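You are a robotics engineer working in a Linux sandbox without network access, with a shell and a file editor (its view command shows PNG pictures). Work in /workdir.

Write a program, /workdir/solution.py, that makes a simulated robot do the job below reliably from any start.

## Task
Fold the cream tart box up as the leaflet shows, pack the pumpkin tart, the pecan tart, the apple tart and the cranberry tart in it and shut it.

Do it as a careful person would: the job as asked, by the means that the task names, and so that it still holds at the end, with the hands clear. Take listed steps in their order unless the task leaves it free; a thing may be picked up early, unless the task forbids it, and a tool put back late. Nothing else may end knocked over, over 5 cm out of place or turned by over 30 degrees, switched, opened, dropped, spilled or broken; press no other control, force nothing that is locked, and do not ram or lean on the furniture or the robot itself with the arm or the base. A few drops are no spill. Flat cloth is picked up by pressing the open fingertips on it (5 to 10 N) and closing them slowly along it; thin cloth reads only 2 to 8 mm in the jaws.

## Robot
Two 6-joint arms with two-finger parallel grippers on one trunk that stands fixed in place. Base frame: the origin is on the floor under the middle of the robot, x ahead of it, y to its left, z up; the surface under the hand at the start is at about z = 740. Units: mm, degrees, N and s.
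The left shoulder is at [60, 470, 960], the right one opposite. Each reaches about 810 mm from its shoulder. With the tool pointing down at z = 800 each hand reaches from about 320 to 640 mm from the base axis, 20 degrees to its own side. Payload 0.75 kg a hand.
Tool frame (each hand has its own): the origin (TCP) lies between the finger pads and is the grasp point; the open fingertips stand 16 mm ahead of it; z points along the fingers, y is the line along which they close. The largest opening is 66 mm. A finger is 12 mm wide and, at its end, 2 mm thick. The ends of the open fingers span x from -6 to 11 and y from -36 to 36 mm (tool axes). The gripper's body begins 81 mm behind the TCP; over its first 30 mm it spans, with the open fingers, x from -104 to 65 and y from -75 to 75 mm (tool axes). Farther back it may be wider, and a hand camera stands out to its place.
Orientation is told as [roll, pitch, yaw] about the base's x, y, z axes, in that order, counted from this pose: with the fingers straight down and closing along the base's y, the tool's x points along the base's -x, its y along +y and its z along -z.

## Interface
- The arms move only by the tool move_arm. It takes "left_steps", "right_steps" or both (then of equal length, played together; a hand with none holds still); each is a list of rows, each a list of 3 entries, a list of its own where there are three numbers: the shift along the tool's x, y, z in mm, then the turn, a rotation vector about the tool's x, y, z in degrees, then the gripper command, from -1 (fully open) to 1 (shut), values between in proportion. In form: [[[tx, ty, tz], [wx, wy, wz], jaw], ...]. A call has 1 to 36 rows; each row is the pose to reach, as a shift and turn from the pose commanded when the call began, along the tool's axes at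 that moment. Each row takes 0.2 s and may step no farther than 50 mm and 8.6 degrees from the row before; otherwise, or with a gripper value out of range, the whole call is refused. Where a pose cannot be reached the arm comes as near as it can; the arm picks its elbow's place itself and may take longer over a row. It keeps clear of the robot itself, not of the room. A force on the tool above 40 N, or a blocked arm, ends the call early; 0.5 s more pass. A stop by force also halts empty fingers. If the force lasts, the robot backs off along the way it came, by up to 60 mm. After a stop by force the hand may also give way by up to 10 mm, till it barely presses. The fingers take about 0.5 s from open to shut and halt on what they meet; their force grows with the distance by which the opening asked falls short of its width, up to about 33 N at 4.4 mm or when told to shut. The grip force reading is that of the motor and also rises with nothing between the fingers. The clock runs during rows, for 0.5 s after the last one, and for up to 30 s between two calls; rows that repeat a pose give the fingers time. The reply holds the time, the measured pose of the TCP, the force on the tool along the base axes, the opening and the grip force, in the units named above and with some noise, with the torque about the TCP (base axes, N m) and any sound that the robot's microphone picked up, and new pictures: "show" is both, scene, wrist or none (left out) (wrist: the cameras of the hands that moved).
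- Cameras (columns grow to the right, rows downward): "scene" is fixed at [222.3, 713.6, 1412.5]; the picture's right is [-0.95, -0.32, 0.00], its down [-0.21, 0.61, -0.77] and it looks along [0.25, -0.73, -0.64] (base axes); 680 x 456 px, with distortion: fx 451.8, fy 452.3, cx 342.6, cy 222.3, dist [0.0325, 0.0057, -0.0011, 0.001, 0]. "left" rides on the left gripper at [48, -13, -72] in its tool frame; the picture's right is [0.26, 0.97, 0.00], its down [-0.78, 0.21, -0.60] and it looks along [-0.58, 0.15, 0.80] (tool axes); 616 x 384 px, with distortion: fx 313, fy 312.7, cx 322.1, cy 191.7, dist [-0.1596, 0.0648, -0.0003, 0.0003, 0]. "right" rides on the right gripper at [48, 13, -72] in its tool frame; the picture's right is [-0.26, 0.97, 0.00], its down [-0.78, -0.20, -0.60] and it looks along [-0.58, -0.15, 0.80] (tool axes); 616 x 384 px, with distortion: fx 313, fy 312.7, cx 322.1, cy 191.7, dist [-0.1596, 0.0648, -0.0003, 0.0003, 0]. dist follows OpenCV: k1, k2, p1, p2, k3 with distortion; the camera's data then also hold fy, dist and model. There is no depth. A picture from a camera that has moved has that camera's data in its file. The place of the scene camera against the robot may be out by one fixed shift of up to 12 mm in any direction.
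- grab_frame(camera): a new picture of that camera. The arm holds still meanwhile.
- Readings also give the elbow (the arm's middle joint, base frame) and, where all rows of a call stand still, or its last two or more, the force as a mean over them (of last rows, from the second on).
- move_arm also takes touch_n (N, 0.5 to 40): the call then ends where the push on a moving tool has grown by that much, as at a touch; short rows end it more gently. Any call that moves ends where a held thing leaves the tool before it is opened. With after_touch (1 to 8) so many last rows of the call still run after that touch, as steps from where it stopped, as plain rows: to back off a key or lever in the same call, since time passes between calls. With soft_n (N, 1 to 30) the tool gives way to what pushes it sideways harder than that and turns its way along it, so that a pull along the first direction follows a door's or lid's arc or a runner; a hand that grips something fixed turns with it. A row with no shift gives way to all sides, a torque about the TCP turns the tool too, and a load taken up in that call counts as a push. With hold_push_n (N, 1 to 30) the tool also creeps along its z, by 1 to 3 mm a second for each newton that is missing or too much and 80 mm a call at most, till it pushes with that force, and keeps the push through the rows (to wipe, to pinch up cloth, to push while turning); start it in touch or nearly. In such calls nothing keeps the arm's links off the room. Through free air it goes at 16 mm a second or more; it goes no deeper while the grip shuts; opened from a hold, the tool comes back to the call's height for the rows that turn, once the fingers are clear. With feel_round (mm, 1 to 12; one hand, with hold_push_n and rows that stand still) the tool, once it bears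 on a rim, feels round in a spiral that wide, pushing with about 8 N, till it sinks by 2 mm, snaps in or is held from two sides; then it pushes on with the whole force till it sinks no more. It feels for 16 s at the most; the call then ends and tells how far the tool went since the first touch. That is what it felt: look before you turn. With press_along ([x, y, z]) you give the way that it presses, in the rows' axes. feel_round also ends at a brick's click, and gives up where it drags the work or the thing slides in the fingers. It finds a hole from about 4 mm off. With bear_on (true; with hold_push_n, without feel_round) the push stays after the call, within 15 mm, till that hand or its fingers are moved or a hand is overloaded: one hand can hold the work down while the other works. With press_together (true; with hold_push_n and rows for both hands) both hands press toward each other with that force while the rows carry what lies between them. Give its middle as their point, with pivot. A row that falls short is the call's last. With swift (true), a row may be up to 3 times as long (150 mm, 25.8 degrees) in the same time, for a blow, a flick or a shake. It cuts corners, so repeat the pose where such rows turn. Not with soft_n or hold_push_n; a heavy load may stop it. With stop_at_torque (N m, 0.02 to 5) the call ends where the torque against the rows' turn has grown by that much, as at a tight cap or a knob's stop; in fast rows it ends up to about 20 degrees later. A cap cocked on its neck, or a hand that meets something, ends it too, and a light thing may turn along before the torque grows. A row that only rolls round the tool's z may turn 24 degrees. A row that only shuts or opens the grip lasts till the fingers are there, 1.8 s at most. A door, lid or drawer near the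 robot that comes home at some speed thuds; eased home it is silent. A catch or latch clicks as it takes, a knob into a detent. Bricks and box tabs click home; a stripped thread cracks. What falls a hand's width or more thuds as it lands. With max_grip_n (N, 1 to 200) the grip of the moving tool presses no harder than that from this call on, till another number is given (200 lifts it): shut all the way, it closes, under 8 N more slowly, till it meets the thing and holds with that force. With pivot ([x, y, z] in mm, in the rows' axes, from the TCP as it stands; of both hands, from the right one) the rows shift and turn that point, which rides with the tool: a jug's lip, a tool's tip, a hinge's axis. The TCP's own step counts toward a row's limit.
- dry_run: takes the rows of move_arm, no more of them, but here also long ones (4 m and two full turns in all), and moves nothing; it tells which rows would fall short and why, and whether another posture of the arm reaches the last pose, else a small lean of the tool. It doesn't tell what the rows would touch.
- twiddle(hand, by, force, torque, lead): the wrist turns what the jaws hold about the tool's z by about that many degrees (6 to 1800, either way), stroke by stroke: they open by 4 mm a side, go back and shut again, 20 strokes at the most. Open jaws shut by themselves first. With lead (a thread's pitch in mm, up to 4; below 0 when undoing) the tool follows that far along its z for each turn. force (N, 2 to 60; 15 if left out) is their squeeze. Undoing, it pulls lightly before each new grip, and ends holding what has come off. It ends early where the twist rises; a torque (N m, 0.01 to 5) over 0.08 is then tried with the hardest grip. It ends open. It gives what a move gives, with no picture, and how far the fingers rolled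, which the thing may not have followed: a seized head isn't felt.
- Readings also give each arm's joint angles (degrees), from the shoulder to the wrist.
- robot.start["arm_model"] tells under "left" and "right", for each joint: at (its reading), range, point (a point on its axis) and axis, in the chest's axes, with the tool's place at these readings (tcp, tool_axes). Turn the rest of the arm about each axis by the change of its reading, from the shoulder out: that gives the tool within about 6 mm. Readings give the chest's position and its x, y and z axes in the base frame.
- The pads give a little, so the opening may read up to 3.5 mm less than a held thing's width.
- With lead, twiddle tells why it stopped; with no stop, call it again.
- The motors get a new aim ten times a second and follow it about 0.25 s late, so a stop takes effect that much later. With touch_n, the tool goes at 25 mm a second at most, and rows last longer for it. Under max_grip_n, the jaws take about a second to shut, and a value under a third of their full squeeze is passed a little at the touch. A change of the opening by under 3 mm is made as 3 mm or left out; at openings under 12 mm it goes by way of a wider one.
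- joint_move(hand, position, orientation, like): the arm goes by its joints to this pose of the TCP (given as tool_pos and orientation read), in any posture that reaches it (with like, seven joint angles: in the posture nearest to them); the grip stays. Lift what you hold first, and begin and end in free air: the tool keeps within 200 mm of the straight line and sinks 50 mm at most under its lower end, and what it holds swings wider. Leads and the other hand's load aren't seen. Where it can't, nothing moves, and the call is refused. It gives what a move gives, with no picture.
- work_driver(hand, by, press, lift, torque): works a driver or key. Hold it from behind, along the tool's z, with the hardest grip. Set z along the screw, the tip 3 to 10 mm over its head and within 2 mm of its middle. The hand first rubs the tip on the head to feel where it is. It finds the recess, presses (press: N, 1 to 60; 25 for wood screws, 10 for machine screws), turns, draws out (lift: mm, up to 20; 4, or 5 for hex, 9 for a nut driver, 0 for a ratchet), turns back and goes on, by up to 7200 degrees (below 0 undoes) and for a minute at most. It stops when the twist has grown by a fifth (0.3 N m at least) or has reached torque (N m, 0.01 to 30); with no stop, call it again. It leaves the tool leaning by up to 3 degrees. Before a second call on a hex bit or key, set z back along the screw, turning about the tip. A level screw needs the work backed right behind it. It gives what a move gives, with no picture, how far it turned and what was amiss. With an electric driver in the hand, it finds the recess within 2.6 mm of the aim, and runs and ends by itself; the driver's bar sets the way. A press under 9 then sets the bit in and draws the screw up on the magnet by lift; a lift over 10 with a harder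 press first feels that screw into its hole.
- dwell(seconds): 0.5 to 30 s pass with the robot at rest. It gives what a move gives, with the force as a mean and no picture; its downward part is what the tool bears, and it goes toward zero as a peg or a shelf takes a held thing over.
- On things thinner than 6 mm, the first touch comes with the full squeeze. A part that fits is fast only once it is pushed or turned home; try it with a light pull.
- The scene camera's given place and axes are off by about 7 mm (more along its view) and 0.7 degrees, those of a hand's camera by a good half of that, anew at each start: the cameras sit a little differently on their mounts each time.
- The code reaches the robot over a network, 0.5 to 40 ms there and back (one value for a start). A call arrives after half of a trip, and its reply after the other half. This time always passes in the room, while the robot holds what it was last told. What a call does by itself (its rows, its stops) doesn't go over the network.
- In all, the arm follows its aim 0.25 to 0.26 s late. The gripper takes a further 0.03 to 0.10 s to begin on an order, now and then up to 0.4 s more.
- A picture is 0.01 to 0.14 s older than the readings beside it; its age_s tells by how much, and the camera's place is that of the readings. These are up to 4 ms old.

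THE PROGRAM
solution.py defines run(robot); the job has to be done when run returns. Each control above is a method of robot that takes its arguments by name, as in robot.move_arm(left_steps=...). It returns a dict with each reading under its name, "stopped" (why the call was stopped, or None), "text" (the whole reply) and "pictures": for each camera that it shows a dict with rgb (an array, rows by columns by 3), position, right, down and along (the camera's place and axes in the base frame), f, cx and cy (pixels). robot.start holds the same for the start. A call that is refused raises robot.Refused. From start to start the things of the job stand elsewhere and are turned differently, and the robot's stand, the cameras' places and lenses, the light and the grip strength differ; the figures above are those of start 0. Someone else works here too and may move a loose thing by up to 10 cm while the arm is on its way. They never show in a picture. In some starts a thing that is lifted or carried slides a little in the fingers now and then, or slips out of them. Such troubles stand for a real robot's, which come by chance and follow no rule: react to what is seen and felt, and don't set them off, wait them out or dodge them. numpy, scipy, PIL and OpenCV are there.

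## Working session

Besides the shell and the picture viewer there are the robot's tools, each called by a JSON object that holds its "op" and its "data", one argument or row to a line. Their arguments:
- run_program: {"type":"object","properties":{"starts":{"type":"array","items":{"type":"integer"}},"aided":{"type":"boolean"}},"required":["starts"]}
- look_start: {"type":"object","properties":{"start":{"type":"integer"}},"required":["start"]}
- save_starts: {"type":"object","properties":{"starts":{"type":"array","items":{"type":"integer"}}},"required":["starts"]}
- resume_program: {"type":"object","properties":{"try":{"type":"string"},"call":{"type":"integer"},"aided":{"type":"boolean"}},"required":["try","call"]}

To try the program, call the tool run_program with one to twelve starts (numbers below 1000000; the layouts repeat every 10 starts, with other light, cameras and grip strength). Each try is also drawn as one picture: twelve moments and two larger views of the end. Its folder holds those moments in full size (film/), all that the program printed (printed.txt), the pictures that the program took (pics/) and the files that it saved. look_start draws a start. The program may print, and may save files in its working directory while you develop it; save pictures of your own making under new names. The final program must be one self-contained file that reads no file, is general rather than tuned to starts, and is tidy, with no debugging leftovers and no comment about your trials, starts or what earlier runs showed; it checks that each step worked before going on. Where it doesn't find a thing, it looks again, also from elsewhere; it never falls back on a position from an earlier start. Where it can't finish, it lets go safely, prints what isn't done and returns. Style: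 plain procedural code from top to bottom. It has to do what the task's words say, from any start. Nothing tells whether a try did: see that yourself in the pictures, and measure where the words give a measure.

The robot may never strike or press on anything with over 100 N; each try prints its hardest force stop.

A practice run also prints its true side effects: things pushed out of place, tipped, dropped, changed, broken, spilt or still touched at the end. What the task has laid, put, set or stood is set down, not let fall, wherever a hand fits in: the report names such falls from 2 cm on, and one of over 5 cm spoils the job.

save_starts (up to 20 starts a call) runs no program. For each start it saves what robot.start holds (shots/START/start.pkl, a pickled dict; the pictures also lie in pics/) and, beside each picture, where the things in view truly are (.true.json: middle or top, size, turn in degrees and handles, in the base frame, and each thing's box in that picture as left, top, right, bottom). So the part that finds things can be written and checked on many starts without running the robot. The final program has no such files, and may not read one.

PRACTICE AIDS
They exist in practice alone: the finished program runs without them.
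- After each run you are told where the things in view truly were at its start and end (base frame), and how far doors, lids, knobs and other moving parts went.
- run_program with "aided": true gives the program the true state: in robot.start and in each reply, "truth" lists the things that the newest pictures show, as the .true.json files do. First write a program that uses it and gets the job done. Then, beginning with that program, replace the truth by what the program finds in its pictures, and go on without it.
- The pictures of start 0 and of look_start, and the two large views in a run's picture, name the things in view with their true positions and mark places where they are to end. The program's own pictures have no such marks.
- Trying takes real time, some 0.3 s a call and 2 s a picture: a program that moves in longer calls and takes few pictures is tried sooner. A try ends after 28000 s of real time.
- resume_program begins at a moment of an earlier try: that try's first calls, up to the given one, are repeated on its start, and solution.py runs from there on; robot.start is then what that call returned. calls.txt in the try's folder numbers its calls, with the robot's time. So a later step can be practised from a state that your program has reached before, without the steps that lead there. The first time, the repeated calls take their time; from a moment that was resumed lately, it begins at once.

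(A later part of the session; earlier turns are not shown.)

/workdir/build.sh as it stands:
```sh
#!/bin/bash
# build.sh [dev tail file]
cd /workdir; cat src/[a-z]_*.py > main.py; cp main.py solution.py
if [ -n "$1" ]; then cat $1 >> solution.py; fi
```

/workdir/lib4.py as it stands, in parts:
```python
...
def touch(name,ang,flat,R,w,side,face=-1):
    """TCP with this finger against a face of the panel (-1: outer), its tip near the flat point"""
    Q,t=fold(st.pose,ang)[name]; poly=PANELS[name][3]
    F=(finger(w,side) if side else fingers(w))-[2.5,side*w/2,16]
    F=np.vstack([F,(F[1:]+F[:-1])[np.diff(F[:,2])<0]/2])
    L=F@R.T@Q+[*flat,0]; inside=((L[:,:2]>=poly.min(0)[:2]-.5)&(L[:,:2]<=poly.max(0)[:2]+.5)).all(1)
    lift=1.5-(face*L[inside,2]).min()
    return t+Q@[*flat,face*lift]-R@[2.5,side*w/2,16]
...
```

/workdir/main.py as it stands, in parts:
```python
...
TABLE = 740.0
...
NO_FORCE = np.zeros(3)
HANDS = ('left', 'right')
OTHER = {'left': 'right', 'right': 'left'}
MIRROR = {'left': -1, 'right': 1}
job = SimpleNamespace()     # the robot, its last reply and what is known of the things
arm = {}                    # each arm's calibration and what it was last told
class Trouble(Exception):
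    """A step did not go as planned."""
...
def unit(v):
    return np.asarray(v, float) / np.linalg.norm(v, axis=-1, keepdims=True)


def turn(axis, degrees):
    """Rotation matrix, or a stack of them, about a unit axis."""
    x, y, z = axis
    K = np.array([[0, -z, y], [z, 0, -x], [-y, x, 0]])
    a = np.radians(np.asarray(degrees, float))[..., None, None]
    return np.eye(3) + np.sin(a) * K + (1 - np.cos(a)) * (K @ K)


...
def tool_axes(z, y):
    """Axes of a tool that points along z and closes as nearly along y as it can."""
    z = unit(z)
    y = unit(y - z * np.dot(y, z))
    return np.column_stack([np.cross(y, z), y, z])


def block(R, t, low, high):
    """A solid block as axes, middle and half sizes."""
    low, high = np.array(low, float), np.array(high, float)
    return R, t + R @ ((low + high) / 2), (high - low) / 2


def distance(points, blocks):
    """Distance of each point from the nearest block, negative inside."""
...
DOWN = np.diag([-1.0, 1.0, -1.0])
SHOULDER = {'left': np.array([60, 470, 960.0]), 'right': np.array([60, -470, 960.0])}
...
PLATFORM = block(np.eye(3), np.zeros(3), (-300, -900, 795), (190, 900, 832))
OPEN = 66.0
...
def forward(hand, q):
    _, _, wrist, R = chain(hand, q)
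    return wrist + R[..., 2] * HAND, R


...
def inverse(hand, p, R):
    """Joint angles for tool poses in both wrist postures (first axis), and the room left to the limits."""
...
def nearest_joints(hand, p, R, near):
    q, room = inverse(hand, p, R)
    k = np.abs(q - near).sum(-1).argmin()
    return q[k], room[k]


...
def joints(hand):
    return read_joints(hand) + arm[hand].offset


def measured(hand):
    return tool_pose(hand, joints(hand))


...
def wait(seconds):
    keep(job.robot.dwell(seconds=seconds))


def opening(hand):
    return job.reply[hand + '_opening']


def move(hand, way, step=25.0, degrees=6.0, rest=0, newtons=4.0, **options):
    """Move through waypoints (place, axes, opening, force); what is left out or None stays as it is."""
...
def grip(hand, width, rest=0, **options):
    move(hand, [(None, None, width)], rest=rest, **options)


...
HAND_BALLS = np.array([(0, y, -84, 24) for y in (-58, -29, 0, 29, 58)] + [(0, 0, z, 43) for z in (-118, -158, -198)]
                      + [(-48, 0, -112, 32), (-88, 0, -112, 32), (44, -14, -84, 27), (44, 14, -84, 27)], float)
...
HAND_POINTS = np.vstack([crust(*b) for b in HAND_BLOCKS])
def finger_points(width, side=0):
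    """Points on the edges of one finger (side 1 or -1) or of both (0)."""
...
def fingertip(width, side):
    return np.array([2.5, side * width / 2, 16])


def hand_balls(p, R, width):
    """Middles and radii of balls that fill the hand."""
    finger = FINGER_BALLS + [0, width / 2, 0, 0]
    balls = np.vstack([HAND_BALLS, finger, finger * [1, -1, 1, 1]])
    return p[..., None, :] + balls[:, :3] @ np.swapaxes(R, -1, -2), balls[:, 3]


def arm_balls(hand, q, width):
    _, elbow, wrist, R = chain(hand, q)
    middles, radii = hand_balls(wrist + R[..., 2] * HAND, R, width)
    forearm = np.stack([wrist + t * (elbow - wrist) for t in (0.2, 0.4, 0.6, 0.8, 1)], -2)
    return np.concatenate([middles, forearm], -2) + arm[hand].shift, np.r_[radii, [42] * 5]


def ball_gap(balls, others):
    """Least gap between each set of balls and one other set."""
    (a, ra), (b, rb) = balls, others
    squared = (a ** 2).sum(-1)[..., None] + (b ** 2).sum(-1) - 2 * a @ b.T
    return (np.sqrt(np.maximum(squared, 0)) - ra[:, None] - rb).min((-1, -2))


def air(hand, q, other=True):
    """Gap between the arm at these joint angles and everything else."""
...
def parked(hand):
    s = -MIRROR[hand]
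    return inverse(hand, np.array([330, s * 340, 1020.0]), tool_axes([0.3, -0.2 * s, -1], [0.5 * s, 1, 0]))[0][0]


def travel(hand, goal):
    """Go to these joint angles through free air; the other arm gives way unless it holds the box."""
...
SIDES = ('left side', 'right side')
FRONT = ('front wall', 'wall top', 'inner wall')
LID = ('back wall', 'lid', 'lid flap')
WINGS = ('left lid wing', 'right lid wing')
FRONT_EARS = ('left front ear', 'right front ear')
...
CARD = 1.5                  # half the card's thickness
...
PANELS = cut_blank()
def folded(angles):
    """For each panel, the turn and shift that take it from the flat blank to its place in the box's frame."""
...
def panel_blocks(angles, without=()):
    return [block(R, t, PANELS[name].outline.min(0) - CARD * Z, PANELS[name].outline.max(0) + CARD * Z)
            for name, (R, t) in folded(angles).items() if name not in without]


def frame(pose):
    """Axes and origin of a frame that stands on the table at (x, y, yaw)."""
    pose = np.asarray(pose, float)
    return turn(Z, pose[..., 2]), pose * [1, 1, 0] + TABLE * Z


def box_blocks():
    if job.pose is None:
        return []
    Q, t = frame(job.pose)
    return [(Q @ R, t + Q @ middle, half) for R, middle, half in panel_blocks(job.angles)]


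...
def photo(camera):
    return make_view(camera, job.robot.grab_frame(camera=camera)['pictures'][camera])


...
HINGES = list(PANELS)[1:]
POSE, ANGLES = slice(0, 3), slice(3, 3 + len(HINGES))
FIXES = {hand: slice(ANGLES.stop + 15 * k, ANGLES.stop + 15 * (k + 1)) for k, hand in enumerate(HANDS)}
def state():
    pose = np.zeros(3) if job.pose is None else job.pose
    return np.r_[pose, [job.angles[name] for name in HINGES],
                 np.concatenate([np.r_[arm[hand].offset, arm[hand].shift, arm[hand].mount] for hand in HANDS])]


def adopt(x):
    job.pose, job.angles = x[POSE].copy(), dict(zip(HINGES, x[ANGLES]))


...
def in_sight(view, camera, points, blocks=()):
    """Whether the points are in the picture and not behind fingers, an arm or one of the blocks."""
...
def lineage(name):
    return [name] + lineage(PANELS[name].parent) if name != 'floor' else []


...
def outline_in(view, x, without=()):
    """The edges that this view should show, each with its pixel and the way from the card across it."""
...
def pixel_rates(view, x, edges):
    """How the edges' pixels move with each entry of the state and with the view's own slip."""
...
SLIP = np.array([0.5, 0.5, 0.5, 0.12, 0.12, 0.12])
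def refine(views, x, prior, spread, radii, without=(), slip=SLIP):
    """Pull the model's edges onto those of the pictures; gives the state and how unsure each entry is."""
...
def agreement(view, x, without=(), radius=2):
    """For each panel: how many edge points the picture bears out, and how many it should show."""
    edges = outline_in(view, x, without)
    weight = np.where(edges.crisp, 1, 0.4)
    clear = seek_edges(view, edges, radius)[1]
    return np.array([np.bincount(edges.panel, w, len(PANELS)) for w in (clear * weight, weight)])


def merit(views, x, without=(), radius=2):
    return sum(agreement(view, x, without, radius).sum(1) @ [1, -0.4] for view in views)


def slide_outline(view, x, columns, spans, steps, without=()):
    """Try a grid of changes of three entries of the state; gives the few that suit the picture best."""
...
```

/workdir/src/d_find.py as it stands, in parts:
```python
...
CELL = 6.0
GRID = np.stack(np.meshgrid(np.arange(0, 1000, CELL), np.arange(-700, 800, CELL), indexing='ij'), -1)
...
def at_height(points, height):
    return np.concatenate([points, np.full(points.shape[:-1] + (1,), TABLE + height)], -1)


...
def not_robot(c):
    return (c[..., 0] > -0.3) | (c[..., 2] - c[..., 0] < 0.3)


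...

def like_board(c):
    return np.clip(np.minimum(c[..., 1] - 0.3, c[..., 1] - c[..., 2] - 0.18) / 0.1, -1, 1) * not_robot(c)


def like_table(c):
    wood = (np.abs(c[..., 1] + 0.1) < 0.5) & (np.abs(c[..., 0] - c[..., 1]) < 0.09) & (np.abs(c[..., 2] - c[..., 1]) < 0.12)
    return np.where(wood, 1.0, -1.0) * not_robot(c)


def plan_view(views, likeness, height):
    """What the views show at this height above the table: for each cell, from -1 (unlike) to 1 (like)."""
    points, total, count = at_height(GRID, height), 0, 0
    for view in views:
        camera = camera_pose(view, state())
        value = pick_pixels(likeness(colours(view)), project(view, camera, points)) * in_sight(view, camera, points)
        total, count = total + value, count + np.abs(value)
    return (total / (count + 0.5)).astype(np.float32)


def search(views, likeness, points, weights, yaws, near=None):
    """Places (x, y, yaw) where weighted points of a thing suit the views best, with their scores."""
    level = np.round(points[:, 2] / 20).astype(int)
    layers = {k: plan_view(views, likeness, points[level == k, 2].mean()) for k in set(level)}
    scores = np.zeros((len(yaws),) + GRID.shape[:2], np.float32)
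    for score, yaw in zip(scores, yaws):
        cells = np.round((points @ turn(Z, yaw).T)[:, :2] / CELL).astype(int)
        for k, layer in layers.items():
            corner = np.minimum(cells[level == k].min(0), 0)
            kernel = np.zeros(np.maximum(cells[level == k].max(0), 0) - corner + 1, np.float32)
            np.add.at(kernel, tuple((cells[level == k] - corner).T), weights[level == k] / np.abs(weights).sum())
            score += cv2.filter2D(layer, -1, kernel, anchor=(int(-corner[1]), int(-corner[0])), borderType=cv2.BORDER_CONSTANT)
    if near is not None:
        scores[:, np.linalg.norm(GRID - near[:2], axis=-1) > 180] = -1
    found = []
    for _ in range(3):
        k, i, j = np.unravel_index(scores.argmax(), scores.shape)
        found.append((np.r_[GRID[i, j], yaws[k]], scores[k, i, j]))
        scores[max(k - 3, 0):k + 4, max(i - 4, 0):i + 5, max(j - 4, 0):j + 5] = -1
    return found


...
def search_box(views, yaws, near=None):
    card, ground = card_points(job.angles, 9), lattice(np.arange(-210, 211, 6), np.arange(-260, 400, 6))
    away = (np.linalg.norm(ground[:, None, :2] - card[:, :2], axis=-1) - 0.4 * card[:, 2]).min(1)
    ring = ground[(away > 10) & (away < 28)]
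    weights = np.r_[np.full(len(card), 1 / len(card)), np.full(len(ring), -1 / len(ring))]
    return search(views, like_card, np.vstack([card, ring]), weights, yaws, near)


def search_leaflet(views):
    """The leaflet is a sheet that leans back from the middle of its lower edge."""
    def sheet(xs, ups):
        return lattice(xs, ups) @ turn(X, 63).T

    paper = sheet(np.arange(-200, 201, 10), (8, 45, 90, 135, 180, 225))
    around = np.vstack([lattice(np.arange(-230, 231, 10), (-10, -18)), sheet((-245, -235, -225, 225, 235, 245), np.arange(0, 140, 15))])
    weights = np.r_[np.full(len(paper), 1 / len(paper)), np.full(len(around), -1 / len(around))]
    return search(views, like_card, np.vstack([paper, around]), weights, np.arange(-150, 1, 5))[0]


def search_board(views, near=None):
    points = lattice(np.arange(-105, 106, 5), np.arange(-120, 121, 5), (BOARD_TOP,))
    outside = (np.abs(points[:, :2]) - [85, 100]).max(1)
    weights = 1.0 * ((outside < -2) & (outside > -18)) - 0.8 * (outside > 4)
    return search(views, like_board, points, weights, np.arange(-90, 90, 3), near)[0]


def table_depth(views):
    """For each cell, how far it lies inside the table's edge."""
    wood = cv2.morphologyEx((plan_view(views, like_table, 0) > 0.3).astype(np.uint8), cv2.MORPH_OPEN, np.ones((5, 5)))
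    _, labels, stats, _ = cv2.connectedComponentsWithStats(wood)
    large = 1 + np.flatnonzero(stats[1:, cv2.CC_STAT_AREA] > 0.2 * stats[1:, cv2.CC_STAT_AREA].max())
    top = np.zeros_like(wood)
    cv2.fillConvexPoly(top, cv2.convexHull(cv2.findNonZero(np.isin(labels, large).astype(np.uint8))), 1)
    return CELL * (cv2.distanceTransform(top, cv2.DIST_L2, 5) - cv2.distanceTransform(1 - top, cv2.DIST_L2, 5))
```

View /workdir/v/a.png

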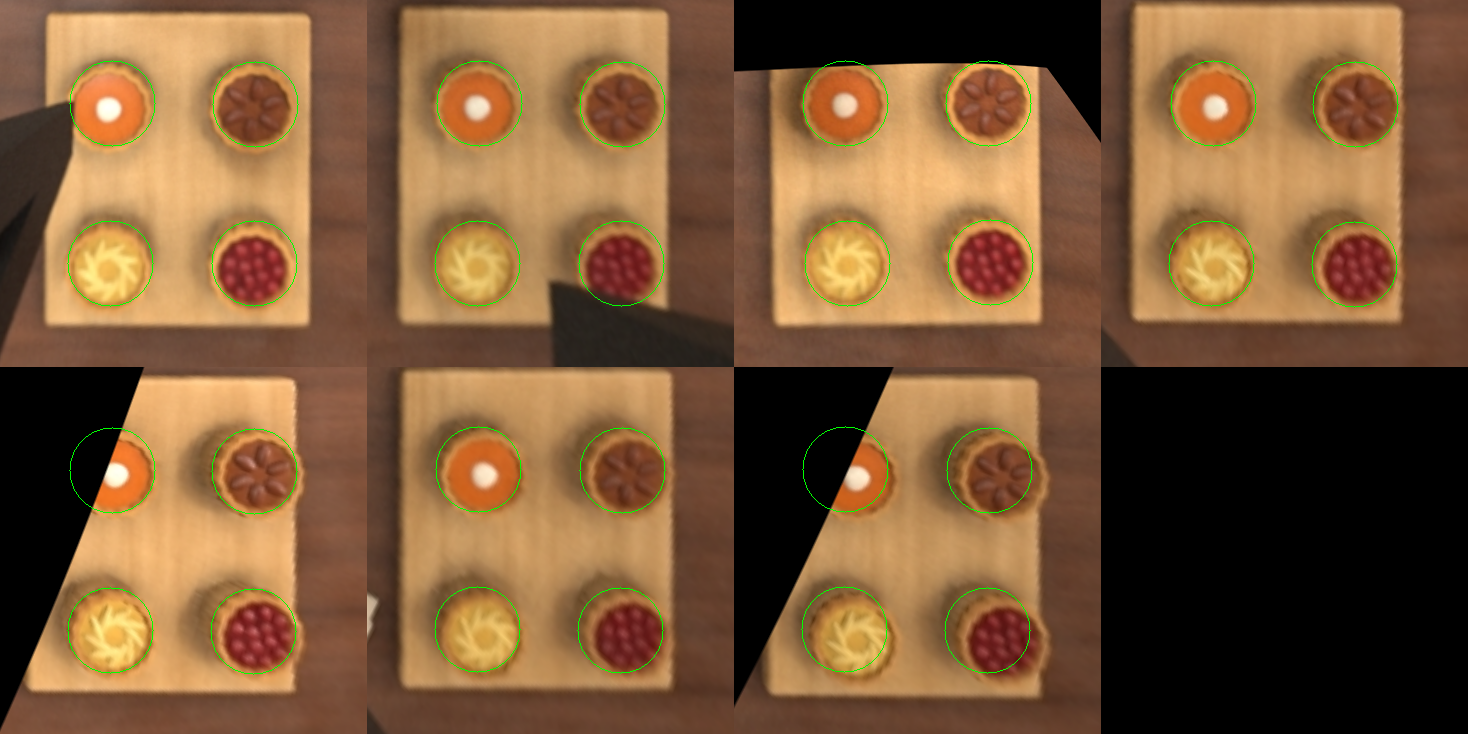

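```bash
cd /workdir; python - <<'E'
s=open('src/d_find.py').read()
a=s.index('def like_board'); b=s.index('def plan_view')
s=s[:a]+'''def like_board(c):
    tests = (c[..., 1] - 0.35, 2 * (c[..., 1] - c[..., 2] - 0.03), 2 * (c[..., 0] - c[..., 1] + 0.22))
    return np.clip(np.min(tests, 0) / 0.08, -1, 1) * not_robot(c)


def like_table(c):
    wood = (np.abs(c[..., 1] + 0.1) < 0.5) & (np.abs(c[..., 0] - c[..., 1]) < 0.09) & (np.abs(c[..., 2] - c[..., 1]) < 0.12)
    return np.where(wood, 1.0, -1.0) * not_robot(c)


'''+s[b:]
s=s.replace('''def plan_view(views, likeness, height):''','''def plan_view(views, likeness, height, behind=()):''').replace("* in_sight(view, camera, points)\n        total","* in_sight(view, camera, points, behind)\n        total")
s=s.replace("def search(views, likeness, points, weights, yaws, near=None):","def search(views, likeness, points, weights, yaws, near=None, behind=()):").replace("points[level == k, 2].mean()) for k","points[level == k, 2].mean(), behind) for k")
s=s.replace('''    return search(views, like_card, np.vstack([paper, around]), weights, np.arange(-150, 1, 5))[0]''','''    blank = [(R, middle, half + [15, 15, 400]) for R, middle, half in box_blocks()]
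    return search(views, like_card, np.vstack([paper, around]), weights, np.arange(-150, 1, 5), keep_off=blank)[0]''')
s=s.replace("near=None, behind=()):","near=None, keep_off=()):").replace("points[level == k, 2].mean(), behind) for k","points[level == k, 2].mean()) for k")
s=s.replace('''    found = []
    for _ in range(3):
        k, i, j''','''    scores[:, distance(at_height(GRID, 0), keep_off) < 0] = -1
    found = []
    for _ in range(3):
        k, i, j''').replace("half + [15, 15, 400]","half + [0, 0, 5]")
s=s[:s.index('def table_depth')]+'''def search_table_edge(views, covered):
    """The table's near edge as the direction across it and its distance from the base."""
    wood = plan_view(views, like_table, 0, covered)
    near = np.linalg.norm(GRID - [300, 50], axis=-1) < 480
    best = (-np.inf, None, None)
    for angle in np.arange(-70, 71):
        inward = turn(Z, angle)[:, 0]
        bins = np.clip(GRID[near] @ inward[:2] / CELL, 0, 199).astype(int)
        score = np.correlate(np.bincount(bins, wood[near], 200), np.r_[-np.ones(8), np.ones(8)], 'valid')[15:70]
        best = max(best, (score.max(), inward, (score.argmax() + 23) * CELL), key=lambda found: found[0])
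    return best[1:]


# ---------------------------------------------------------------- looking

VIEW_AXES = np.array([turn(turn(Z, heading)[:, 0], lean) @ turn(Z, roll) @ DOWN for roll in range(0, 360, 30)
                      for lean in (0, 15, 30) for heading in range(0, 360 if lean else 1, 45)])


def viewpoints(hand, target, distances):
    """Joint angles, in free air, from which the hand's camera has the target in the open part of its picture."""
    view = job.first_views[hand]
    offsets = [view.place + d * unit(view.axes @ [0, -0.2, 1]) for d in distances]
    p = np.concatenate([target - VIEW_AXES @ offset for offset in offsets])
    q, room = inverse(hand, p, np.tile(VIEW_AXES, (len(offsets), 1, 1)))
    q = q[0][(room[0] > 12) & (p[:, 2] > TABLE + 100)]
    return q[air(hand, q, other=False) > 45]


def imagine(hand, q):
    """The view that the hand would have at these joint angles, with the other arm parked."""
    view = SimpleNamespace(**vars(job.first_views[hand]))
    view.read, view.slip = q - arm[hand].offset, np.zeros(6)
    view.balls = arm_balls(OTHER[hand], parked(OTHER[hand]), OPEN)
    return view


def information(view, x):
    edges = outline_in(view, x)
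    rates = np.einsum('ni,nij->nj', edges.way, pixel_rates(view, x, edges))
    H = (rates.T * np.where(edges.crisp, 0.3, 0.03)) @ rates
    return H[:-6, :-6] - H[:-6, -6:] @ np.linalg.solve(H[-6:, -6:] + np.diag(1 / SLIP ** 2), H[-6:, :-6])


def telling_views(hands, targets, distances, spread, count):
    """One viewpoint after another, each the one that adds most to what the earlier ones tell."""
    x, choices, random = state(), [], np.random.default_rng(job.looks)
    job.looks += 1
    for hand in hands:
        qs = np.vstack([viewpoints(hand, target, distances) for target in targets])
        choices += [(hand, q, information(imagine(hand, q), x) * np.outer(spread, spread)) for q in random.permutation(qs)[:count]]
    known = np.eye(len(x))
    while choices:
        gains = [np.linalg.slogdet(known + H)[1] - np.abs(q - joints(hand)).max() / 150 for hand, q, H in choices]
        hand, q, H = choices.pop(int(np.argmax(gains)))
        try:
            view = photo_from(hand, q)
        except (Trouble, job.robot.Refused):
            continue
        known += H
        yield view


def park(hand):
    if np.abs(joints(hand) - parked(hand)).max() > 8:
        travel(hand, parked(hand))


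def photo_from(hand, q):
    park(OTHER[hand])
    travel(hand, q)
    return still_photo(hand)


def still_photo(hand):
    grip(hand, OPEN) if arm[hand].width < OPEN else None
    wait(0.5)
    return photo(hand)


def on_table(point):
    Q, t = frame(job.pose)
    return t + Q @ point


def share(views, x, without=()):
    """Number of edge points that the views bear out, and their share of those expected."""
    found, expected = sum(agreement(view, x, without).sum(1) for view in views)
    return found, found / (expected + 1)


def line_up(view, x, spans):
    """Turn and shift the camera of one view until it agrees with the flat blank; says whether it does."""
    view.slip, tries = np.zeros(6), []
    for guess in slide_outline(view, x, [-3, -2, -1], spans, (0.7, 0.7, 2)):
        view.slip = np.r_[0, 0, 0, guess]
        refine([view], x, x, 0 * x, (12, 8, 5, 3), slip=[12, 12, 12, 5, 5, 5])
        tries.append((merit([view], x), view.slip))
        view.slip = np.zeros(6)
    view.slip = max(tries, key=lambda t: t[0])[1]
    found, part = share([view], x)
    return found > 40 and part > 0.6


def calibrate(blank_spread=(25, 25, 4)):
    """Fit both arms' errors and the blank's place to pictures of the flat blank."""
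    prior, spread = state(), np.zeros(len(state()))
    spread[POSE] = blank_spread
    for hand in HANDS:
        prior[FIXES[hand]], spread[FIXES[hand]] = 0, [1, 0.5, 0.5, 2, 2, 3, 7, 2, 2, 3, 3, 4, 0.3, 0.3, 0.3]
    x, views = state(), []
    for hand in HANDS:
        wanted, misses = np.zeros(len(x)), 0
        wanted[FIXES[hand]] = spread[FIXES[hand]]
        for view in telling_views([hand], [on_table([0, y, 0]) for y in (-30, 80)], (240, 320), wanted, 120):
            if line_up(view, x, (9, 9, 8)):
                views.append(view)
                x, _ = refine(views, x, prior, spread, (4, 4))
                adopt(x)
            else:
                misses += 1
            if misses > 3 or sum(v.camera == hand for v in views) == 9:
                break
        if sum(v.camera == hand for v in views) < 9:
            return None
    x, _ = refine(views, x, prior, spread, (3, 3))
    if min(share([view], x)[1] for view in views) < 0.5 or max(np.abs(view.slip / SLIP).max() for view in views) > 6:
        return None
    adopt(x)
    for hand in HANDS:
        arm[hand].offset, arm[hand].shift, arm[hand].mount = np.split(x[FIXES[hand]], [6, 9])
        arm[hand].q = joints(hand)
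        arm[hand].p, arm[hand].R = measured(hand)
    return views


def overview():
    views = []
    for hand in HANDS:
        for y in (-30, 260):
            qs = viewpoints(hand, np.array([460, -MIRROR[hand] * y, TABLE]), (430,))
            qs = qs[forward(hand, qs)[0][:, 0] < 400]
            views.append(photo_from(hand, qs[np.abs(qs - parked(hand)).sum(1).argmin()]))
    park(hand)
    return views + [photo('scene')]


def leaflet_blocks(pose):
    Q, t = frame(pose)
    return [block(Q @ turn(X, 63), t, (-215, 0, -10), (215, 300, 4)), block(Q, t, (-215, 0, 0), (215, 195, 20))]


def board_block(pose):
    return block(*frame(pose), (-87, -102, 0), (87, 102, 36))


def survey(views):
    """Find the blank, the leaflet, the board and the table's edge, and calibrate the arms."""
    for _ in range(4):
        views = views + overview()
        job.pose = search_box(views, np.arange(-180, 180, 4))[0][0]
        job.room = [PLATFORM] + leaflet_blocks(search_leaflet(views)[0])
        close = calibrate()
        if close:
            break
        views = []
    else:
        raise Trouble('the flat blank was not found')
    views = close + views
    leaflet, job.board = leaflet_blocks(search_leaflet(views)[0]), search_board(views)[0]
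    job.fixed = [PLATFORM] + leaflet
    job.room = job.fixed + [board_block(job.board)]
    job.edge = search_table_edge(views, [(R, middle, half + 5) for R, middle, half in job.room[1:] + box_blocks()])


def box_spread(ranges, moved):
    spread = np.zeros(len(state()))
    spread[POSE] = moved, moved, moved / 2
    spread[ANGLES] = [np.ptp(ranges[name]) / 3 if name in ranges else 2.5 * (job.angles[name] != 0) for name in HINGES]
    return spread


def place_box(views, prior, ranges, wide):
    """Fit the box's place by the panels whose hinges are known."""
    spread, starts = box_spread({}, 15), [prior]
    if wide:
        for pose, _ in search_box(views, prior[2] + np.arange(-44, 45, 4), prior):
            starts.append(np.r_[pose, prior[3:]])
    best = (-np.inf, prior)
    for start in starts:
        for view in views:
            view.slip = np.zeros(6)
        view = max(views, key=lambda v: outline_in(v, start, ranges).crisp.sum())
        guesses = slide_outline(view, start, [0, 1, 2], (20, 20, 9), (2, 2, 1.5), ranges)
        for guess in [np.zeros(3)] + guesses:
            x = np.r_[start[POSE] + guess, start[3:]]
            x, _ = refine(views, x, x, spread, (6, 4, 3), ranges)
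            best = max(best, (merit(views, x, ranges), x), key=lambda found: found[0])
    return best[1]


def fit_box(views, ranges, wide=False):
    """The state that suits the views, with the hinges named in ranges sought between their limits."""
    prior, spread = state(), box_spread(ranges, 15)
    beam, todo = [place_box(views, prior, ranges, wide)], [name for name in HINGES if name in ranges]
    prior[POSE] = beam[0][POSE]
    for view in views:
        view.slip = np.zeros(6)
    while todo:
        name, tries = todo.pop(0), []
        k, values = ANGLES.start + HINGES.index(name), np.arange(ranges[name][0], ranges[name][1] + 1, 3.0)
        if name == 'wall top':
            continue
        for x in beam:
            trial = np.tile(x, (len(values), 1))
            trial[:, k] = values
            if name == 'inner wall':
                trial[:, k - 1] = np.clip(values * 0.5 + 0.5 * (prior[k - 1] - prior[k]), -10, 90)
                trial[:, k] -= trial[:, k - 1]
            score = np.array([merit(views, t, todo, 3) for t in trial])
            for _ in range(2):
                i = score.argmax()
                t, _ = refine(views, trial[i], prior, spread, (4, 3), todo)
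                tries.append((merit(views, t, todo) - ((t[k] - prior[k]) / spread[k]) ** 2 / 2, t))
                score[max(i - 2, 0):i + 3] = -np.inf
        tries.sort(key=lambda found: -found[0])
        beam = [t for m, t in tries[:2] if m == tries[0][0] or (m > tries[0][0] - 8 and np.abs(t - tries[0][1]).max() > 4)]
    return refine(views, beam[0], prior, spread, (3, 2))


def look(ranges=None, wide=False):
    """Look at the box from as many sides as it takes to know its place and the hinges named in ranges."""
    ranges, views = ranges or {}, []
    moving = [name for name in HINGES if set(lineage(name)) & set(ranges)] or ['floor']
    places = folded(job.angles)
    middle = np.mean([places[name][1] + places[name][0] @ PANELS[name].outline.mean(0) for name in moving], 0)
    targets = [on_table(middle * t) for t in (0.3, 0.8)]
    for view in telling_views(HANDS, targets, (330,) if wide else (250, 310), box_spread(ranges, 5), 30):
        views.append(view)
        if len(views) < 2:
            continue
        x, unsure = fit_box(views, ranges, wide)
        found, expected = sum(agreement(v, x) for v in views)
        shown = all(found[k] >= 0.45 * expected[k] - 2 for k in range(len(PANELS)))
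        if found.sum() > 80 and found.sum() > 0.65 * expected.sum() and (shown or len(views) > 3) and unsure[:2].max() < 1:
            adopt(x)
            return views
        wide = wide or found.sum() < 0.5 * expected.sum()
        if len(views) == 5:
            break
    raise Trouble('the box is not where or as it should be')


def glance(hand):
    """Check from where the hand hovers that the box is still there, and correct its place a little."""
    view, prior = still_photo(hand), state()
    x, _ = refine([view], prior, prior, box_spread({}, 2), (7, 4, 3))
    found, expected = agreement(view, x).sum(1)
    if found < 0.5 * expected - 5 or np.abs(x - prior)[POSE].max() > 8:
        raise Trouble('the box has moved')
    if found > 25:
        job.pose = x[POSE]
'''
open('src/d_find.py','w').write(s)
E
cat > src/e_plan.py <<'E'


# ---------------------------------------------------------------- laying out a step in the box's frame

ENOUGH = 18.0               # room to spare beyond this counts no more
HOVER = 90.0                # height of the fingertips before and after a step


def shape(angles, changes=()):
    """The box with some hinges changed: where its panels are, and the blocks that they fill."""
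    angles = {**angles, **dict(changes)}
    key = tuple(round(float(angles[name]), 1) for name in HINGES)
    if key not in job.cache:
        job.cache[key] = SimpleNamespace(angles=angles, places=folded(angles), blocks=dict(zip(PANELS, panel_blocks(angles))))
    return job.cache[key]


def hinge_frame(box, name):
    """A hinge's middle, the way out across it, its axis and the normal of the panel that bears it."""
    panel = PANELS[name]
    R, t = box.places[panel.parent]
    return t + R @ panel.hinge, R @ panel.outward, R @ panel.axis, R[:, 2]


def astride(hinge, out, along, flip):
    """Axes of a hand that closes across a hinge and leans outward and along it; finger flip is the outer one."""
    _, outward, axis, normal = hinge
    return turn(axis, -out) @ turn(outward, along) @ tool_axes(-normal, flip * outward)


def standing(R, width, side, point):
    """The TCP's place when this fingertip stands on the point."""
    tips = finger_points(width, side)
    lowest = (tips[tips[:, 2] == 16] @ R[2]).min()
    return np.r_[(point - R @ fingertip(width, side))[:2], point[2] - lowest]


def touching(box, name, flat, R, width, side):
    """The TCP's place when this finger lies against a panel's outside, its tip over a point of the flat blank."""
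    (Q, t), outline = box.places[name], PANELS[name].outline[:, :2]
    local = (finger_points(width, side) - fingertip(width, side)) @ R.T @ Q + [*flat, 0]
    over = ((local[:, :2] >= outline.min(0) - 0.5) & (local[:, :2] <= outline.max(0) + 0.5)).all(1)
    return t + Q @ [*flat, -CARD - local[over, 2].max(initial=0)] - R @ fingertip(width, side)


def spot(p, R, width, box, touches=(), force=NO_FORCE):
    """A waypoint, with the box as it is then and the panels that the fingers may touch."""
    return p, R, width, force, box, touches


def raised(point, height=HOVER):
    p, R, width, _, box, touches = point
    return spot(p + Z * max(0, height - (p + 16 * R[:, 2])[2]), R, width, box, touches)


def slack(way):
    """The same waypoints without a push."""
    return [(p, R, width, NO_FORCE) for p, R, width, *_ in way]


def option(cost, way, **more):
    return SimpleNamespace(cost=cost, way=way, clear=None, **more)


def clearance(choice, things=()):
    """Room between the hand and the table and those parts of the box that it is not to touch."""
    if choice.clear is None:
        choice.clear = ENOUGH
        for p, R, width, _, box, touches in choice.way:
            body, fingers = HAND_POINTS @ R.T + p, finger_points(width)[::2] @ R.T + p
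            apart = [b for name, b in box.blocks.items() if name not in touches and name != 'floor']
            choice.clear = min(choice.clear, body[:, 2].min(), distance(body, [*box.blocks.values(), *things]).min(),
                               3 * distance(fingers, [*apart, *things]).min())
            if choice.clear < 0:
                break
    return choice.clear


def placed(way, pose=None):
    Q, t = frame(job.pose if pose is None else pose)
    return [(t + Q @ p, Q @ R, width, Q @ force) for p, R, width, force, *_ in way]


def go(hand, way, **options):
    move(hand, placed(way), **options)


def table_depth(points):
    return points @ job.edge[0] - job.edge[1]


def reach_room(hand, choices, poses, room, stride=1):
    """For each place of the box and each choice: the room to the arm's limits and to the things around."""
    keys = sorted({*range(0, len(choices[0].way), stride), len(choices[0].way) - 1})
    P, R, width = (np.array([[c.way[k][i] for k in keys] for c in choices]) for i in range(3))
    tips = P[:, :, None] + np.stack([16 * R[..., 2] + s * width[..., None] / 2 * R[..., 1] for s in (-1, 1)], 2)
    balls = np.concatenate([P[:, :, None] + HAND_BALLS[[0, 4, 7, 9, 10], :3] @ np.swapaxes(R, -1, -2), tips], 2)
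    radii = np.r_[HAND_BALLS[[0, 4, 7, 9, 10], 3], 5, 5]
    rooms, postures = np.zeros((2, len(poses), len(choices)))
    for i, (Q, t) in enumerate(zip(*frame(poses))):
        q, free = inverse(hand, t + P @ Q.T, Q @ R)
        free = np.where(np.abs(np.diff(q, axis=2)).max((2, 3), initial=0) > 110, -99, free.min(2)) - [[0], [1]]
        free, postures[i] = np.minimum(free.max(0), ENOUGH), np.minimum(free, ENOUGH - np.array([[0], [1]])).argmax(0)
        points = t + balls[free > 0] @ Q.T
        near = (distance(points, room) - radii).min((1, 2)) - 5
        borne = np.where(points[:, :, -2:, 2] < TABLE + 7, table_depth(points[:, :, -2:]), 99).min((1, 2))
        free[free > 0] = np.minimum(free[free > 0], np.minimum(near, borne))
        rooms[i] = free
    return rooms, postures.astype(int)


def swept(way):
    balls = [hand_balls(p, R, width) for p, R, width, *_ in way]
    return [np.concatenate(part) for part in zip(*balls)]


def hold_choices(spots, boxes):
    """Ways to press the shut fingers on the floor while the box goes through these shapes."""
    choices = []
    blocks = [b for box in boxes for name, b in box.blocks.items() if name != 'floor' and b[1][2] > 4]
    for (k, (x, y)), lean, roll in itertools.product(enumerate(spots), (12, 26, 40), (0, 90, 180, 270)):
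        for heading in range(0, 360, 30):
            R = turn(Z, heading) @ turn(Y, lean) @ turn(Z, roll) @ DOWN
            down = spot(standing(R, 0, 0, np.array([x, y, 2 * CARD])), R, 0, boxes[0])
            choices.append(option(1.5 * k + lean / 15, [raised(down), down]))
    middles, radii = (np.array(part) for part in zip(*[hand_balls(*c.way[1][:3]) for c in choices]))
    for choice, gap in zip(choices, (distance(middles, blocks) - radii).min(1)):
        choice.clear = min(2 * gap, ENOUGH)
    return [c for c in choices if c.clear > 0]


def task(work, helps=(), boxes=None, hands=HANDS, things=(), shared=0):
    """The choices for the working hand and for the one that helps, with the gaps between them."""
    work = [c for c in work if clearance(c, things) > 0]
    if not work:
        raise Trouble('the fingers have no room')
    if boxes is None:
        boxes = list({id(point[4]): point[4] for point in work[0].way}.values())
    gaps = None
    if helps:
        helps = [c for c in (helps if hasattr(helps[0], 'way') else hold_choices(helps, boxes[::2] + boxes[-1:])) if clearance(c) > 0]
        if not helps:
            raise Trouble('the helping hand has no room')
        middles, radii = zip(*[swept(c.way[shared:]) for c in helps])
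        gaps = np.array([ball_gap((np.array(middles), radii[0]), swept(c.way[::2] + c.way[-1:])) for c in work])
    return SimpleNamespace(work=work, helps=helps, gaps=gaps, boxes=boxes, hands=hands)


def standing_room(boxes, poses, room):
    """Room between the box and the things around it, and how far it is from hanging over the table's edge."""
    Q, t = frame(poses)
    points = np.vstack([t0 + np.linspace(panel.outline, np.roll(panel.outline, -1, 0), 4, endpoint=False).reshape(-1, 3) @ R.T
                        for box in boxes for (R, t0), panel in zip(box.places.values(), PANELS.values())])
    _, kept = np.unique(np.round(points / 14), axis=0, return_index=True)
    return np.minimum(distance(t[:, None] + points[kept] @ np.swapaxes(Q, 1, 2), room).min(1), table_depth(t) - 65)


def rate(plan, poses, stride=1):
    """For each place of the box the score of each hand's choices: room to spare, less their cost."""
    scores = {}
    for hand in plan.hands:
        room, posture = reach_room(hand, plan.work, poses, job.room, stride)
        room = np.minimum(room, [c.clear for c in plan.work])
        score = np.where(room > 0, room - [c.cost for c in plan.work], -99)[..., None]
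        help_posture = None
        if plan.helps:
            live = (room > 0).any(1)
            helped, help_posture = np.zeros((2, len(poses), len(plan.helps)), int)
            if live.any():
                helped[live], help_posture[live] = reach_room(OTHER[hand], plan.helps, poses[live], job.room, stride)
            helped = np.minimum(helped, [c.clear for c in plan.helps]).astype(np.float32)
            pair = np.minimum(helped[:, None], (plan.gaps - 2).astype(np.float32))
            extra = np.where(pair > 0, (pair - ENOUGH) / 2 - np.float32([c.cost for c in plan.helps]), -99)
            score = score + (extra if stride == 1 else extra.max(2, keepdims=True))
        scores[hand] = (score, posture, help_posture)
    return scores


def joints_along(hand, way, posture):
    return inverse(hand, *(np.array(part) for part in list(zip(*placed(way)))[:2]))[0][posture]


def choose(plan):
    """The hand, its way and the helping hand's way that suit the box's present place best."""
    ranked = []
    for hand, (score, posture, help_posture) in rate(plan, job.pose[None]).items():
        for k in np.argsort(-score[0], axis=None)[:60]:
            i, j = np.unravel_index(k, score[0].shape)
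            if score[0, i, j] > -40:
                ranked.append((score[0, i, j], hand, i, j, posture[0, i], plan.helps and help_posture[0, j]))
    for _, hand, i, j, posture, help_posture in sorted(ranked, key=lambda r: -r[0]):
        work, other = plan.work[i], OTHER[hand]
        chosen = SimpleNamespace(**vars(work), hand=hand, posture=posture, help=None, help_posture=help_posture)
        if not plan.helps:
            return chosen
        chosen.help = plan.helps[j].way
        mine = arm_balls(hand, joints_along(hand, work.way, posture), 0)
        theirs = arm_balls(other, joints_along(other, chosen.help, help_posture)[-1], 0)
        if min(ball_gap((mine[0][:, -5:], mine[1][-5:]), theirs).min(), ball_gap(mine, (theirs[0][-5:], theirs[1][-5:])).min()) > 10:
            return chosen
    raise Trouble('no hand reaches')


def hover(hand, way, posture):
    travel(hand, joints_along(hand, way[:1], posture)[0])


def get_ready(chosen):
    """Bring the working hand over its start and have the other one hold the box down."""
    hand, other = chosen.hand, OTHER[chosen.hand]
    if chosen.help is None:
        park(other)
    hover(hand, chosen.way, chosen.posture)
    if chosen.help:
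        job.holder = hand
        hover(other, chosen.help, chosen.help_posture)
        job.holder = other
        glance(other)
        p, R, *_ = chosen.help[-1]
        go(other, [chosen.help[0], (p + 15 * Z, R, 0, NO_FORCE)], step=30)
        go(other, [(p + 2 * Z, R, 0, NO_FORCE), (p, R, 0, -25 * Z)], step=8, rest=1, newtons=7)
    glance(hand)
    grip(hand, chosen.way[0][2])


def lift_off(hand, height=HOVER, back=0.0):
    """Ease the push, draw the fingers back and raise them, leaning toward the shoulder if the arm is too short."""
    a = arm[hand]
    if a.force.any():
        move(hand, [(None, None, None, NO_FORCE)], newtons=13)
    p = a.p - back * a.R[:, 2]
    up = max(0, TABLE + height - (p + 16 * a.R[:, 2])[2])
    tops = [p + up * (Z + k * unit((SHOULDER[hand] - p) * [1, 1, 0])) for k in (0, 0.2, 0.4, 0.7, 1)]
    top = next((top for top in tops if nearest_joints(hand, top, a.R, a.q)[1] > 0), tops[0])
    move(hand, [(p,), (top,)], step=30)


def let_go():
    if job.holder:
        lift_off(job.holder)
    job.holder = None
E
cat > src/f_steps.py <<'E'


# ---------------------------------------------------------------- the folds

LEANS = (0, -12, 12, -24, 24, -36, 36)
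FLIPS = (1, -1)


def family(name):
    return tuple(other for other in PANELS if name in lineage(other))


def free_edge(name):
    """How far a panel reaches out from its hinge."""
    panel = PANELS[name]
    return ((panel.outline - panel.hinge) @ panel.outward).max()


def plan_pick(angles, name):
    """A panel that lies flat is nipped by its cut edge, with the other finger inside its hinge, and levered up."""
    box = shape(angles, {hinge: 0 for hinge in lineage(name)})
    hinge, choices = hinge_frame(box, name), []
    flat = [other for other, (R, _) in box.places.items() if R[2, 2] > 0.9]
    twists = (50, 44, 38) if name == 'inner wall' else (34,)
    for offset, twist, along, flip in itertools.product((0, -30, 30) if name in SIDES else (0,), twists, LEANS[:5], FLIPS):
        def at(out, width, force=NO_FORCE, offset=offset, along=along, flip=flip):
            R = astride(hinge, out, along, flip)
            inner = hinge[0] + offset * hinge[2] + (free_edge(name) - 30 - width / 2) * hinge[1] + CARD * Z
            return spot(standing(R, width, -flip, inner), R, width, box, flat, force)
        way = [raised(at(3, OPEN)), at(3, OPEN), at(-twist / 2, 58), at(-twist, 56), raised(at(8 - twist, 62))]
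        choices.append(option(abs(offset) / 20 + abs(along) / 3 + (twists[0] - twist) / 3, way, at=at, twist=twist, axis=hinge[2]))
    return task(choices)


def pick(name):
    chosen = choose(plan_pick(job.angles, name))
    hand, press, tilt = chosen.hand, -26 * Z, 3.2
    get_ready(chosen)

    def lean(out, width, jaws=None, **options):
        p, R, *_ = chosen.at(out, width)
        go(hand, [(p, R, width if jaws is None else jaws, press)], **options)

    p, R, *_ = chosen.at(tilt, OPEN)
    go(hand, [(p + 15 * Z, R, OPEN, NO_FORCE)], step=30)
    go(hand, [(p + 3 * Z, R, OPEN, NO_FORCE)], step=8)
    lean(tilt, OPEN, rest=1)
    while tilt > 0:
        torque = job.reply[hand + '_wrist_torque'] @ frame(job.pose)[0] @ chosen.axis
        if torque < -0.25:
            break
        tilt -= 0.3 + 0.8 * max(torque, 0)
        lean(tilt, OPEN)
    for twist in (13, chosen.twist):
        move(hand, [(None, None, 0)], max_grip_n=10)
        width = opening(hand)
        lean(-twist, width, 0, degrees=3.5, rest=2)
        if twist == 13:
            lean(-8, width, 0, degrees=3)
            lean(-3, OPEN, degrees=3)
            lean(tilt, OPEN, degrees=3)
    wait(2)
    lean(8 - twist, width, 0, degrees=4)
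    move(hand, [(None, None, min(OPEN, width + 8), NO_FORCE)], max_grip_n=200, newtons=13)
    lift_off(hand)


def fold_over(chosen, first, seconds, back, step=8):
    """Come down to the start, push the panel over, hold it there to set the crease, and let it spring back."""
    hand, way = chosen.hand, chosen.way
    get_ready(chosen)
    go(hand, [raised(way[1], 16)], step=30)
    go(hand, way[1:first], step=6, rest=1)
    go(hand, way[first:-1], step=step, rest=2)
    wait(seconds)
    go(hand, slack(way[-3:-3 - back:-1]), step=14, newtons=8)


def plan_side(angles, name, top=156):
    """The outer finger slides under the side and pushes it up and well over."""
    box, s, start = shape(angles), PANELS[name].outward[0], angles[name]
    hinge, choices = hinge_frame(box, name), []
    stages = [(0, 60), (0, 45), (22, 42), (35, 40), (50, 39), (65, 38)] if start < 40 else [(start - 20, 38), (start - 5, 38)]
    stages += [(angle, 38) for angle in (80, 95, 110, 122, 134, 143, 151) if start < angle < top - 2] + [(top, 38)]
    for y, out, along, flip in itertools.product((-40, 40), (30, 22), LEANS, FLIPS):
        R, way = astride(hinge, out, along, flip), []
        for angle, reach in stages:
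            now, flat = shape(angles, {name: max(angle, start) if start < 40 else angle}), (s * (81.5 + reach), y)
            p = touching(now, name, flat, R, OPEN, flip) if angle else standing(R, OPEN, flip, np.array([*flat, 0.5]))
            push = np.interp(angle, [0, 50, 135, 143, 151, 160], [0, 5, 6.5, 10, 16, 20]) * (angle > start)
            way.append(spot(p, R, OPEN, now, family(name) + ('front wall', 'back wall'), push * now.places[name][0][:, 2]))
        choices.append(option(abs(along) / 6 + (30 - out) / 2, [raised(way[0])] + way + [raised(way[len(way) // 2])]))
    return task(choices, [(s * x, t * y) for x, y in ((10, 45), (-15, 50), (-35, 55)) for t in (1, -1)])


def fold_side(name, top):
    chosen = choose(plan_side(job.angles, name, top))
    fold_over(chosen, 3, 8, 7)
    lift_off(chosen.hand)


def plan_ear(angles, name, top=153):
    """The outer finger sweeps the ear round, in front of the floor and on toward the side."""
    panel, box, start = PANELS[name], shape(angles), angles[name]
    s, t, hinge, choices = np.sign(panel.hinge[0]), panel.outward[1], hinge_frame(box, panel.parent), []
    for lean, tilt, yaw, flip in itertools.product((28, 20, 12, 4, 36), (8, 0, -8, -16), (0, 20), FLIPS):
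        R, way = turn(-t * X, lean) @ turn(Z, yaw * s * t) @ astride(hinge, tilt, 0, flip), []
        for angle in (start - 20, *np.linspace(start + 5, top, 9)):
            now = shape(angles, {name: angle, panel.parent: max(angles[panel.parent], 82 * (0 < angle < 110))})
            push = np.clip(angle / 35, 0, 2.5) * (angle > start) * now.places[name][0][:, 2]
            way.append(spot(touching(now, name, (s * 103, t * 124), R, 34, flip), R, 34, now, (name, 'front wall', 'back wall'), push))
        choices.append(option(abs(lean - 28) / 4 + (8 - tilt) / 2 + yaw / 20, [raised(way[0])] + way + [raised(way[5])]))
    return task(choices, [(s * x, t * y) for x, y in ((20, -20), (0, -35), (-25, -40), (-30, 0))])


def fold_ear(name, top):
    chosen = choose(plan_ear(job.angles, name, top))
    fold_over(chosen, 2, 3, 4, step=10)
    lift_off(chosen.hand)


FRONT_HOLDS = ((0, 15), (0, 35), (-25, 30), (25, 30))


def plan_raise(angles, _=None):
    """A finger slides under the inner wall and brings the whole front up against the ears."""
    hinge, start, choices = hinge_frame(shape(angles), 'front wall'), [angles[name] for name in FRONT], []
    stages = [(None, 62, 0), (None, 44, 0), ((8, 10, 5), 42, 1), ((22, 15, 10), 40, 2), ((42, 20, 15), 38, 3),
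              ((64, 22, 18), 36, 3), ((82, 25, 20), 36, 4), ((88, 35, 25), 36, 4), ((89, 42, 28), 36, 5), ((89, 48, 30), 36, 5)]
    for out, along, flip in itertools.product((30, 22), LEANS[:5], FLIPS):
        R, way = astride(hinge, out, along, flip), []
        for bends, reach, push in stages:
            now, flat = shape(angles, zip(FRONT, np.maximum(bends or 0, start))), (0, -138.7 - reach)
            p = touching(now, 'inner wall', flat, R, 30, flip) if bends else standing(R, 30, flip, np.array([*flat, 0.5]))
            way.append(spot(p, R, 30, now, FRONT + FRONT_EARS, push * now.places['inner wall'][0][:, 2]))
        choices.append(option(abs(along) / 6 + (30 - out) / 2, [raised(way[0])] + way + [raised(way[5], 130)]))
    return task(choices, FRONT_HOLDS)


def raise_front():
    chosen = choose(plan_raise(job.angles))
    fold_over(chosen, 3, 3, 4)
    lift_off(chosen.hand, 130)


def plan_roll(angles, _=None):
    """One finger rolls the inner wall over the ears and down, while the other comes to back the front wall."""
    hinge, choices = hinge_frame(shape(angles), 'front wall'), []
    middle, outward = hinge[:2]
    wall, top, inner = (angles[name] for name in FRONT)
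    # hinge angles, lean, the outer finger's place inside the hinge, push inward and down, slide from the edge
    stages = [((wall - 12, top - 3, inner - 3), 20, None, 0, 0, 0), ((wall, top, inner), 20, None, 0, 0, 0),
              ((max(wall, 75), top + 2, inner + 1), 20, None, 1, 0.5, 0), ((87, top + 5, inner + 2), 20, None, 1.5, 1, 0)]
    stages += [((a, max(b, top + 5), max(c, inner + 2)), *rest) for (a, b, c), *rest in (
        ((89, 46, 16), 20, None, 1.5, 2, 0), ((88, 51, 24), 20, None, 0.5, 3, 1), ((85, 54, 32), 20, -14, 0, 3, 1),
        ((83, 57, 42), 20, -11, -0.5, 3, 2), ((83, 60, 54), 20, -9, -1, 3, 3), ((85, 66, 64), 15, -6, -1, 3, 6),
        ((87, 74, 72), 8, -4, -1, 2, 9), ((89, 82, 80), 2, -3, -1, 1, 11))]
    for scale, along, flip in itertools.product((1, 0.7), LEANS, FLIPS):
        way = []
        for bends, out, outer, inward, down, slid in stages:
            R, now, flat = astride(hinge, out * scale, along, flip), shape(angles, zip(FRONT, bends)), (0, -181.7 + slid)
            Q, t = now.places['inner wall']
            inside = (middle - t - Q @ [*flat, -CARD]) @ outward
            width = OPEN if outer is None else np.clip((inside - outer) / abs(R[:, 1] @ outward), 12, OPEN)
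            p = touching(now, 'inner wall', flat, R, width, -flip)
            way.append(spot(p, R, width, now, FRONT + FRONT_EARS, -inward * outward - down * Z))
        choices.append(option(abs(along) / 6 + (1 - scale) * 20, [raised(way[0], 130)] + way + [raised(way[-1])]))
    return task(choices, FRONT_HOLDS)


def lock_front(hand):
    """With the doubled wall in the jaws, rock it about the outer fingertip until the tabs click into the floor."""
    grip(hand, 0, rest=2, max_grip_n=200)
    _, outward, axis, _ = (frame(job.pose)[0] @ v for v in hinge_frame(shape(job.angles), 'front wall'))
    p, R = measured(hand)
    side, clicks = np.sign(R[:, 1] @ outward), job.clicks
    pivot, now = p + R @ fingertip(opening(hand), side), 0
    arm[hand].p, arm[hand].R, arm[hand].force = p, R, NO_FORCE
    strokes = [(200, 5), (200, 10), (200, 15), (200, 8), (200, 0), (200, -8)]
    strokes += [(newtons, out) for newtons in (20, 14, 10, 20, 14, 7) for out in (0, 7, 0)]
    for newtons, out in strokes:
        Q = turn(axis, -out) @ R
        move(hand, [(pivot - Q @ fingertip(opening(hand), side), Q)], degrees=2, rest=1, max_grip_n=newtons)
        if job.clicks > clicks + 1:
            break
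    move(hand, [(pivot - R @ fingertip(opening(hand), side), R)], degrees=2, max_grip_n=200)
    grip(hand, 35, rest=2)
    return job.clicks > clicks


def roll_front():
    chosen = choose(plan_roll(job.angles))
    hand, way = chosen.hand, chosen.way
    get_ready(chosen)
    go(hand, way[1:2])
    go(hand, way[2:5], step=6, degrees=3)
    for point in way[5:-1]:
        go(hand, [point], step=6, degrees=3)
    job.locked = lock_front(hand)
    lift_off(hand, back=40)


LID_HOLDS = ((0, 10), (0, -20), (-25, -20), (25, -20))


def plan_lift(angles, _=None):
    """A finger slides under the flap and swings the lid up until the back wall stands."""
    hinge, start, choices = hinge_frame(shape(angles), 'back wall'), [angles[name] for name in LID], []
    stages = [(None, 56, 1), (None, 33, 1), ((4, 0, 0), 26, 1), ((12, 1, 0), 22, 1), ((25, 4, 0), 20, 1), ((40, 7, 0), 20, 1),
              ((55, 12, 0), 22, 1), ((70, 18, 0), 24, 0.9), ((82, 26, 0), 24, 0.8), ((90, 34, 0), 24, 0.8)]
    for out, along, flip in itertools.product((45, 38), LEANS, FLIPS):
        way = []
        for bends, reach, scale in stages:
            R, now, flat = astride(hinge, out * scale, along, flip), shape(angles, zip(LID, np.maximum(bends or 0, start))), (0, 286 + reach)
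            p = touching(now, 'lid flap', flat, R, 40, flip) if bends else standing(R, 40, flip, np.array([*flat, 0.5]))
            way.append(spot(p, R, 40, now, LID + WINGS))
        p, R, *rest = way[5]
        choices.append(option(abs(along) / 6 + (45 - out) / 2, [raised(way[0])] + way + [(p - 45 * R[:, 2], R, *rest)]))
    return task(choices, LID_HOLDS)


def lift_lid():
    chosen = choose(plan_lift(job.angles))
    fold_over(chosen, 3, 3, 4, step=14)
    go(chosen.hand, chosen.way[-1:])


def clamp_way(angles, name, stages, flat, pointing, flip, touches):
    """The way of a hand that takes a panel by its faces and carries it through the stages."""
    way = []
    for back, width, changes in [(55, 30, stages[0]), (0, 30, stages[0])] + [(0, 0, s) for s in stages[1:]] + [(50, 25, stages[4])]:
        now = shape(angles, changes)
        Q, t = now.places[name]
        R = Q @ tool_axes(pointing, flip * Z)
        way.append(spot(t + Q @ [*flat, 0] - R @ [2.5, 0, 16 + back], R, width, now, touches))
    return way


def plan_wing(angles, name, top=160):
    s, choices = PANELS[name].outward[0], []
    stages = [{name: angle} for angle in np.linspace(angles[name], top, 9)]
    for (k, slant), flip in itertools.product(enumerate((34, 40, 28, 20)), FLIPS):
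        way = clamp_way(angles, name, stages, (s * 110.7, 254), turn(Z, -s * slant) @ -Y, flip, (name, 'lid', 'lid flap'))
        choices.append(option(3 * k, way))
    return task(choices, LID_HOLDS)


def plan_flap(angles, name='lid flap', top=125):
    start, choices = np.array([angles[hinge] for hinge in LID]), []
    for slant, flip, wall in itertools.product((0, 15, -15, 30, -30, 45, -45), FLIPS, (40, 25, 10)):
        stages = [dict(zip(LID, bends)) for bends in np.linspace(start, (wall, 10, top), 9)]
        way = clamp_way(angles, name, stages, (0, 306), turn(Z, slant) @ -Y, flip, (name,))
        choices.append(option(abs(slant) / 5 + (40 - wall) / 5, way))
    return task(choices, LID_HOLDS)


def clamp_fold(plan):
    chosen = choose(plan)
    hand, way = chosen.hand, chosen.way
    get_ready(chosen)
    go(hand, way[:2], step=14)
    grip(hand, 0, rest=1)
    go(hand, way[2:-1], step=12, rest=1)
    wait(3)
    go(hand, way[-3:4:-1], step=14)
    grip(hand, 25)
    go(hand, way[-1:])
E
./build.sh; python -c "import main"
```

```text
(no output)
```

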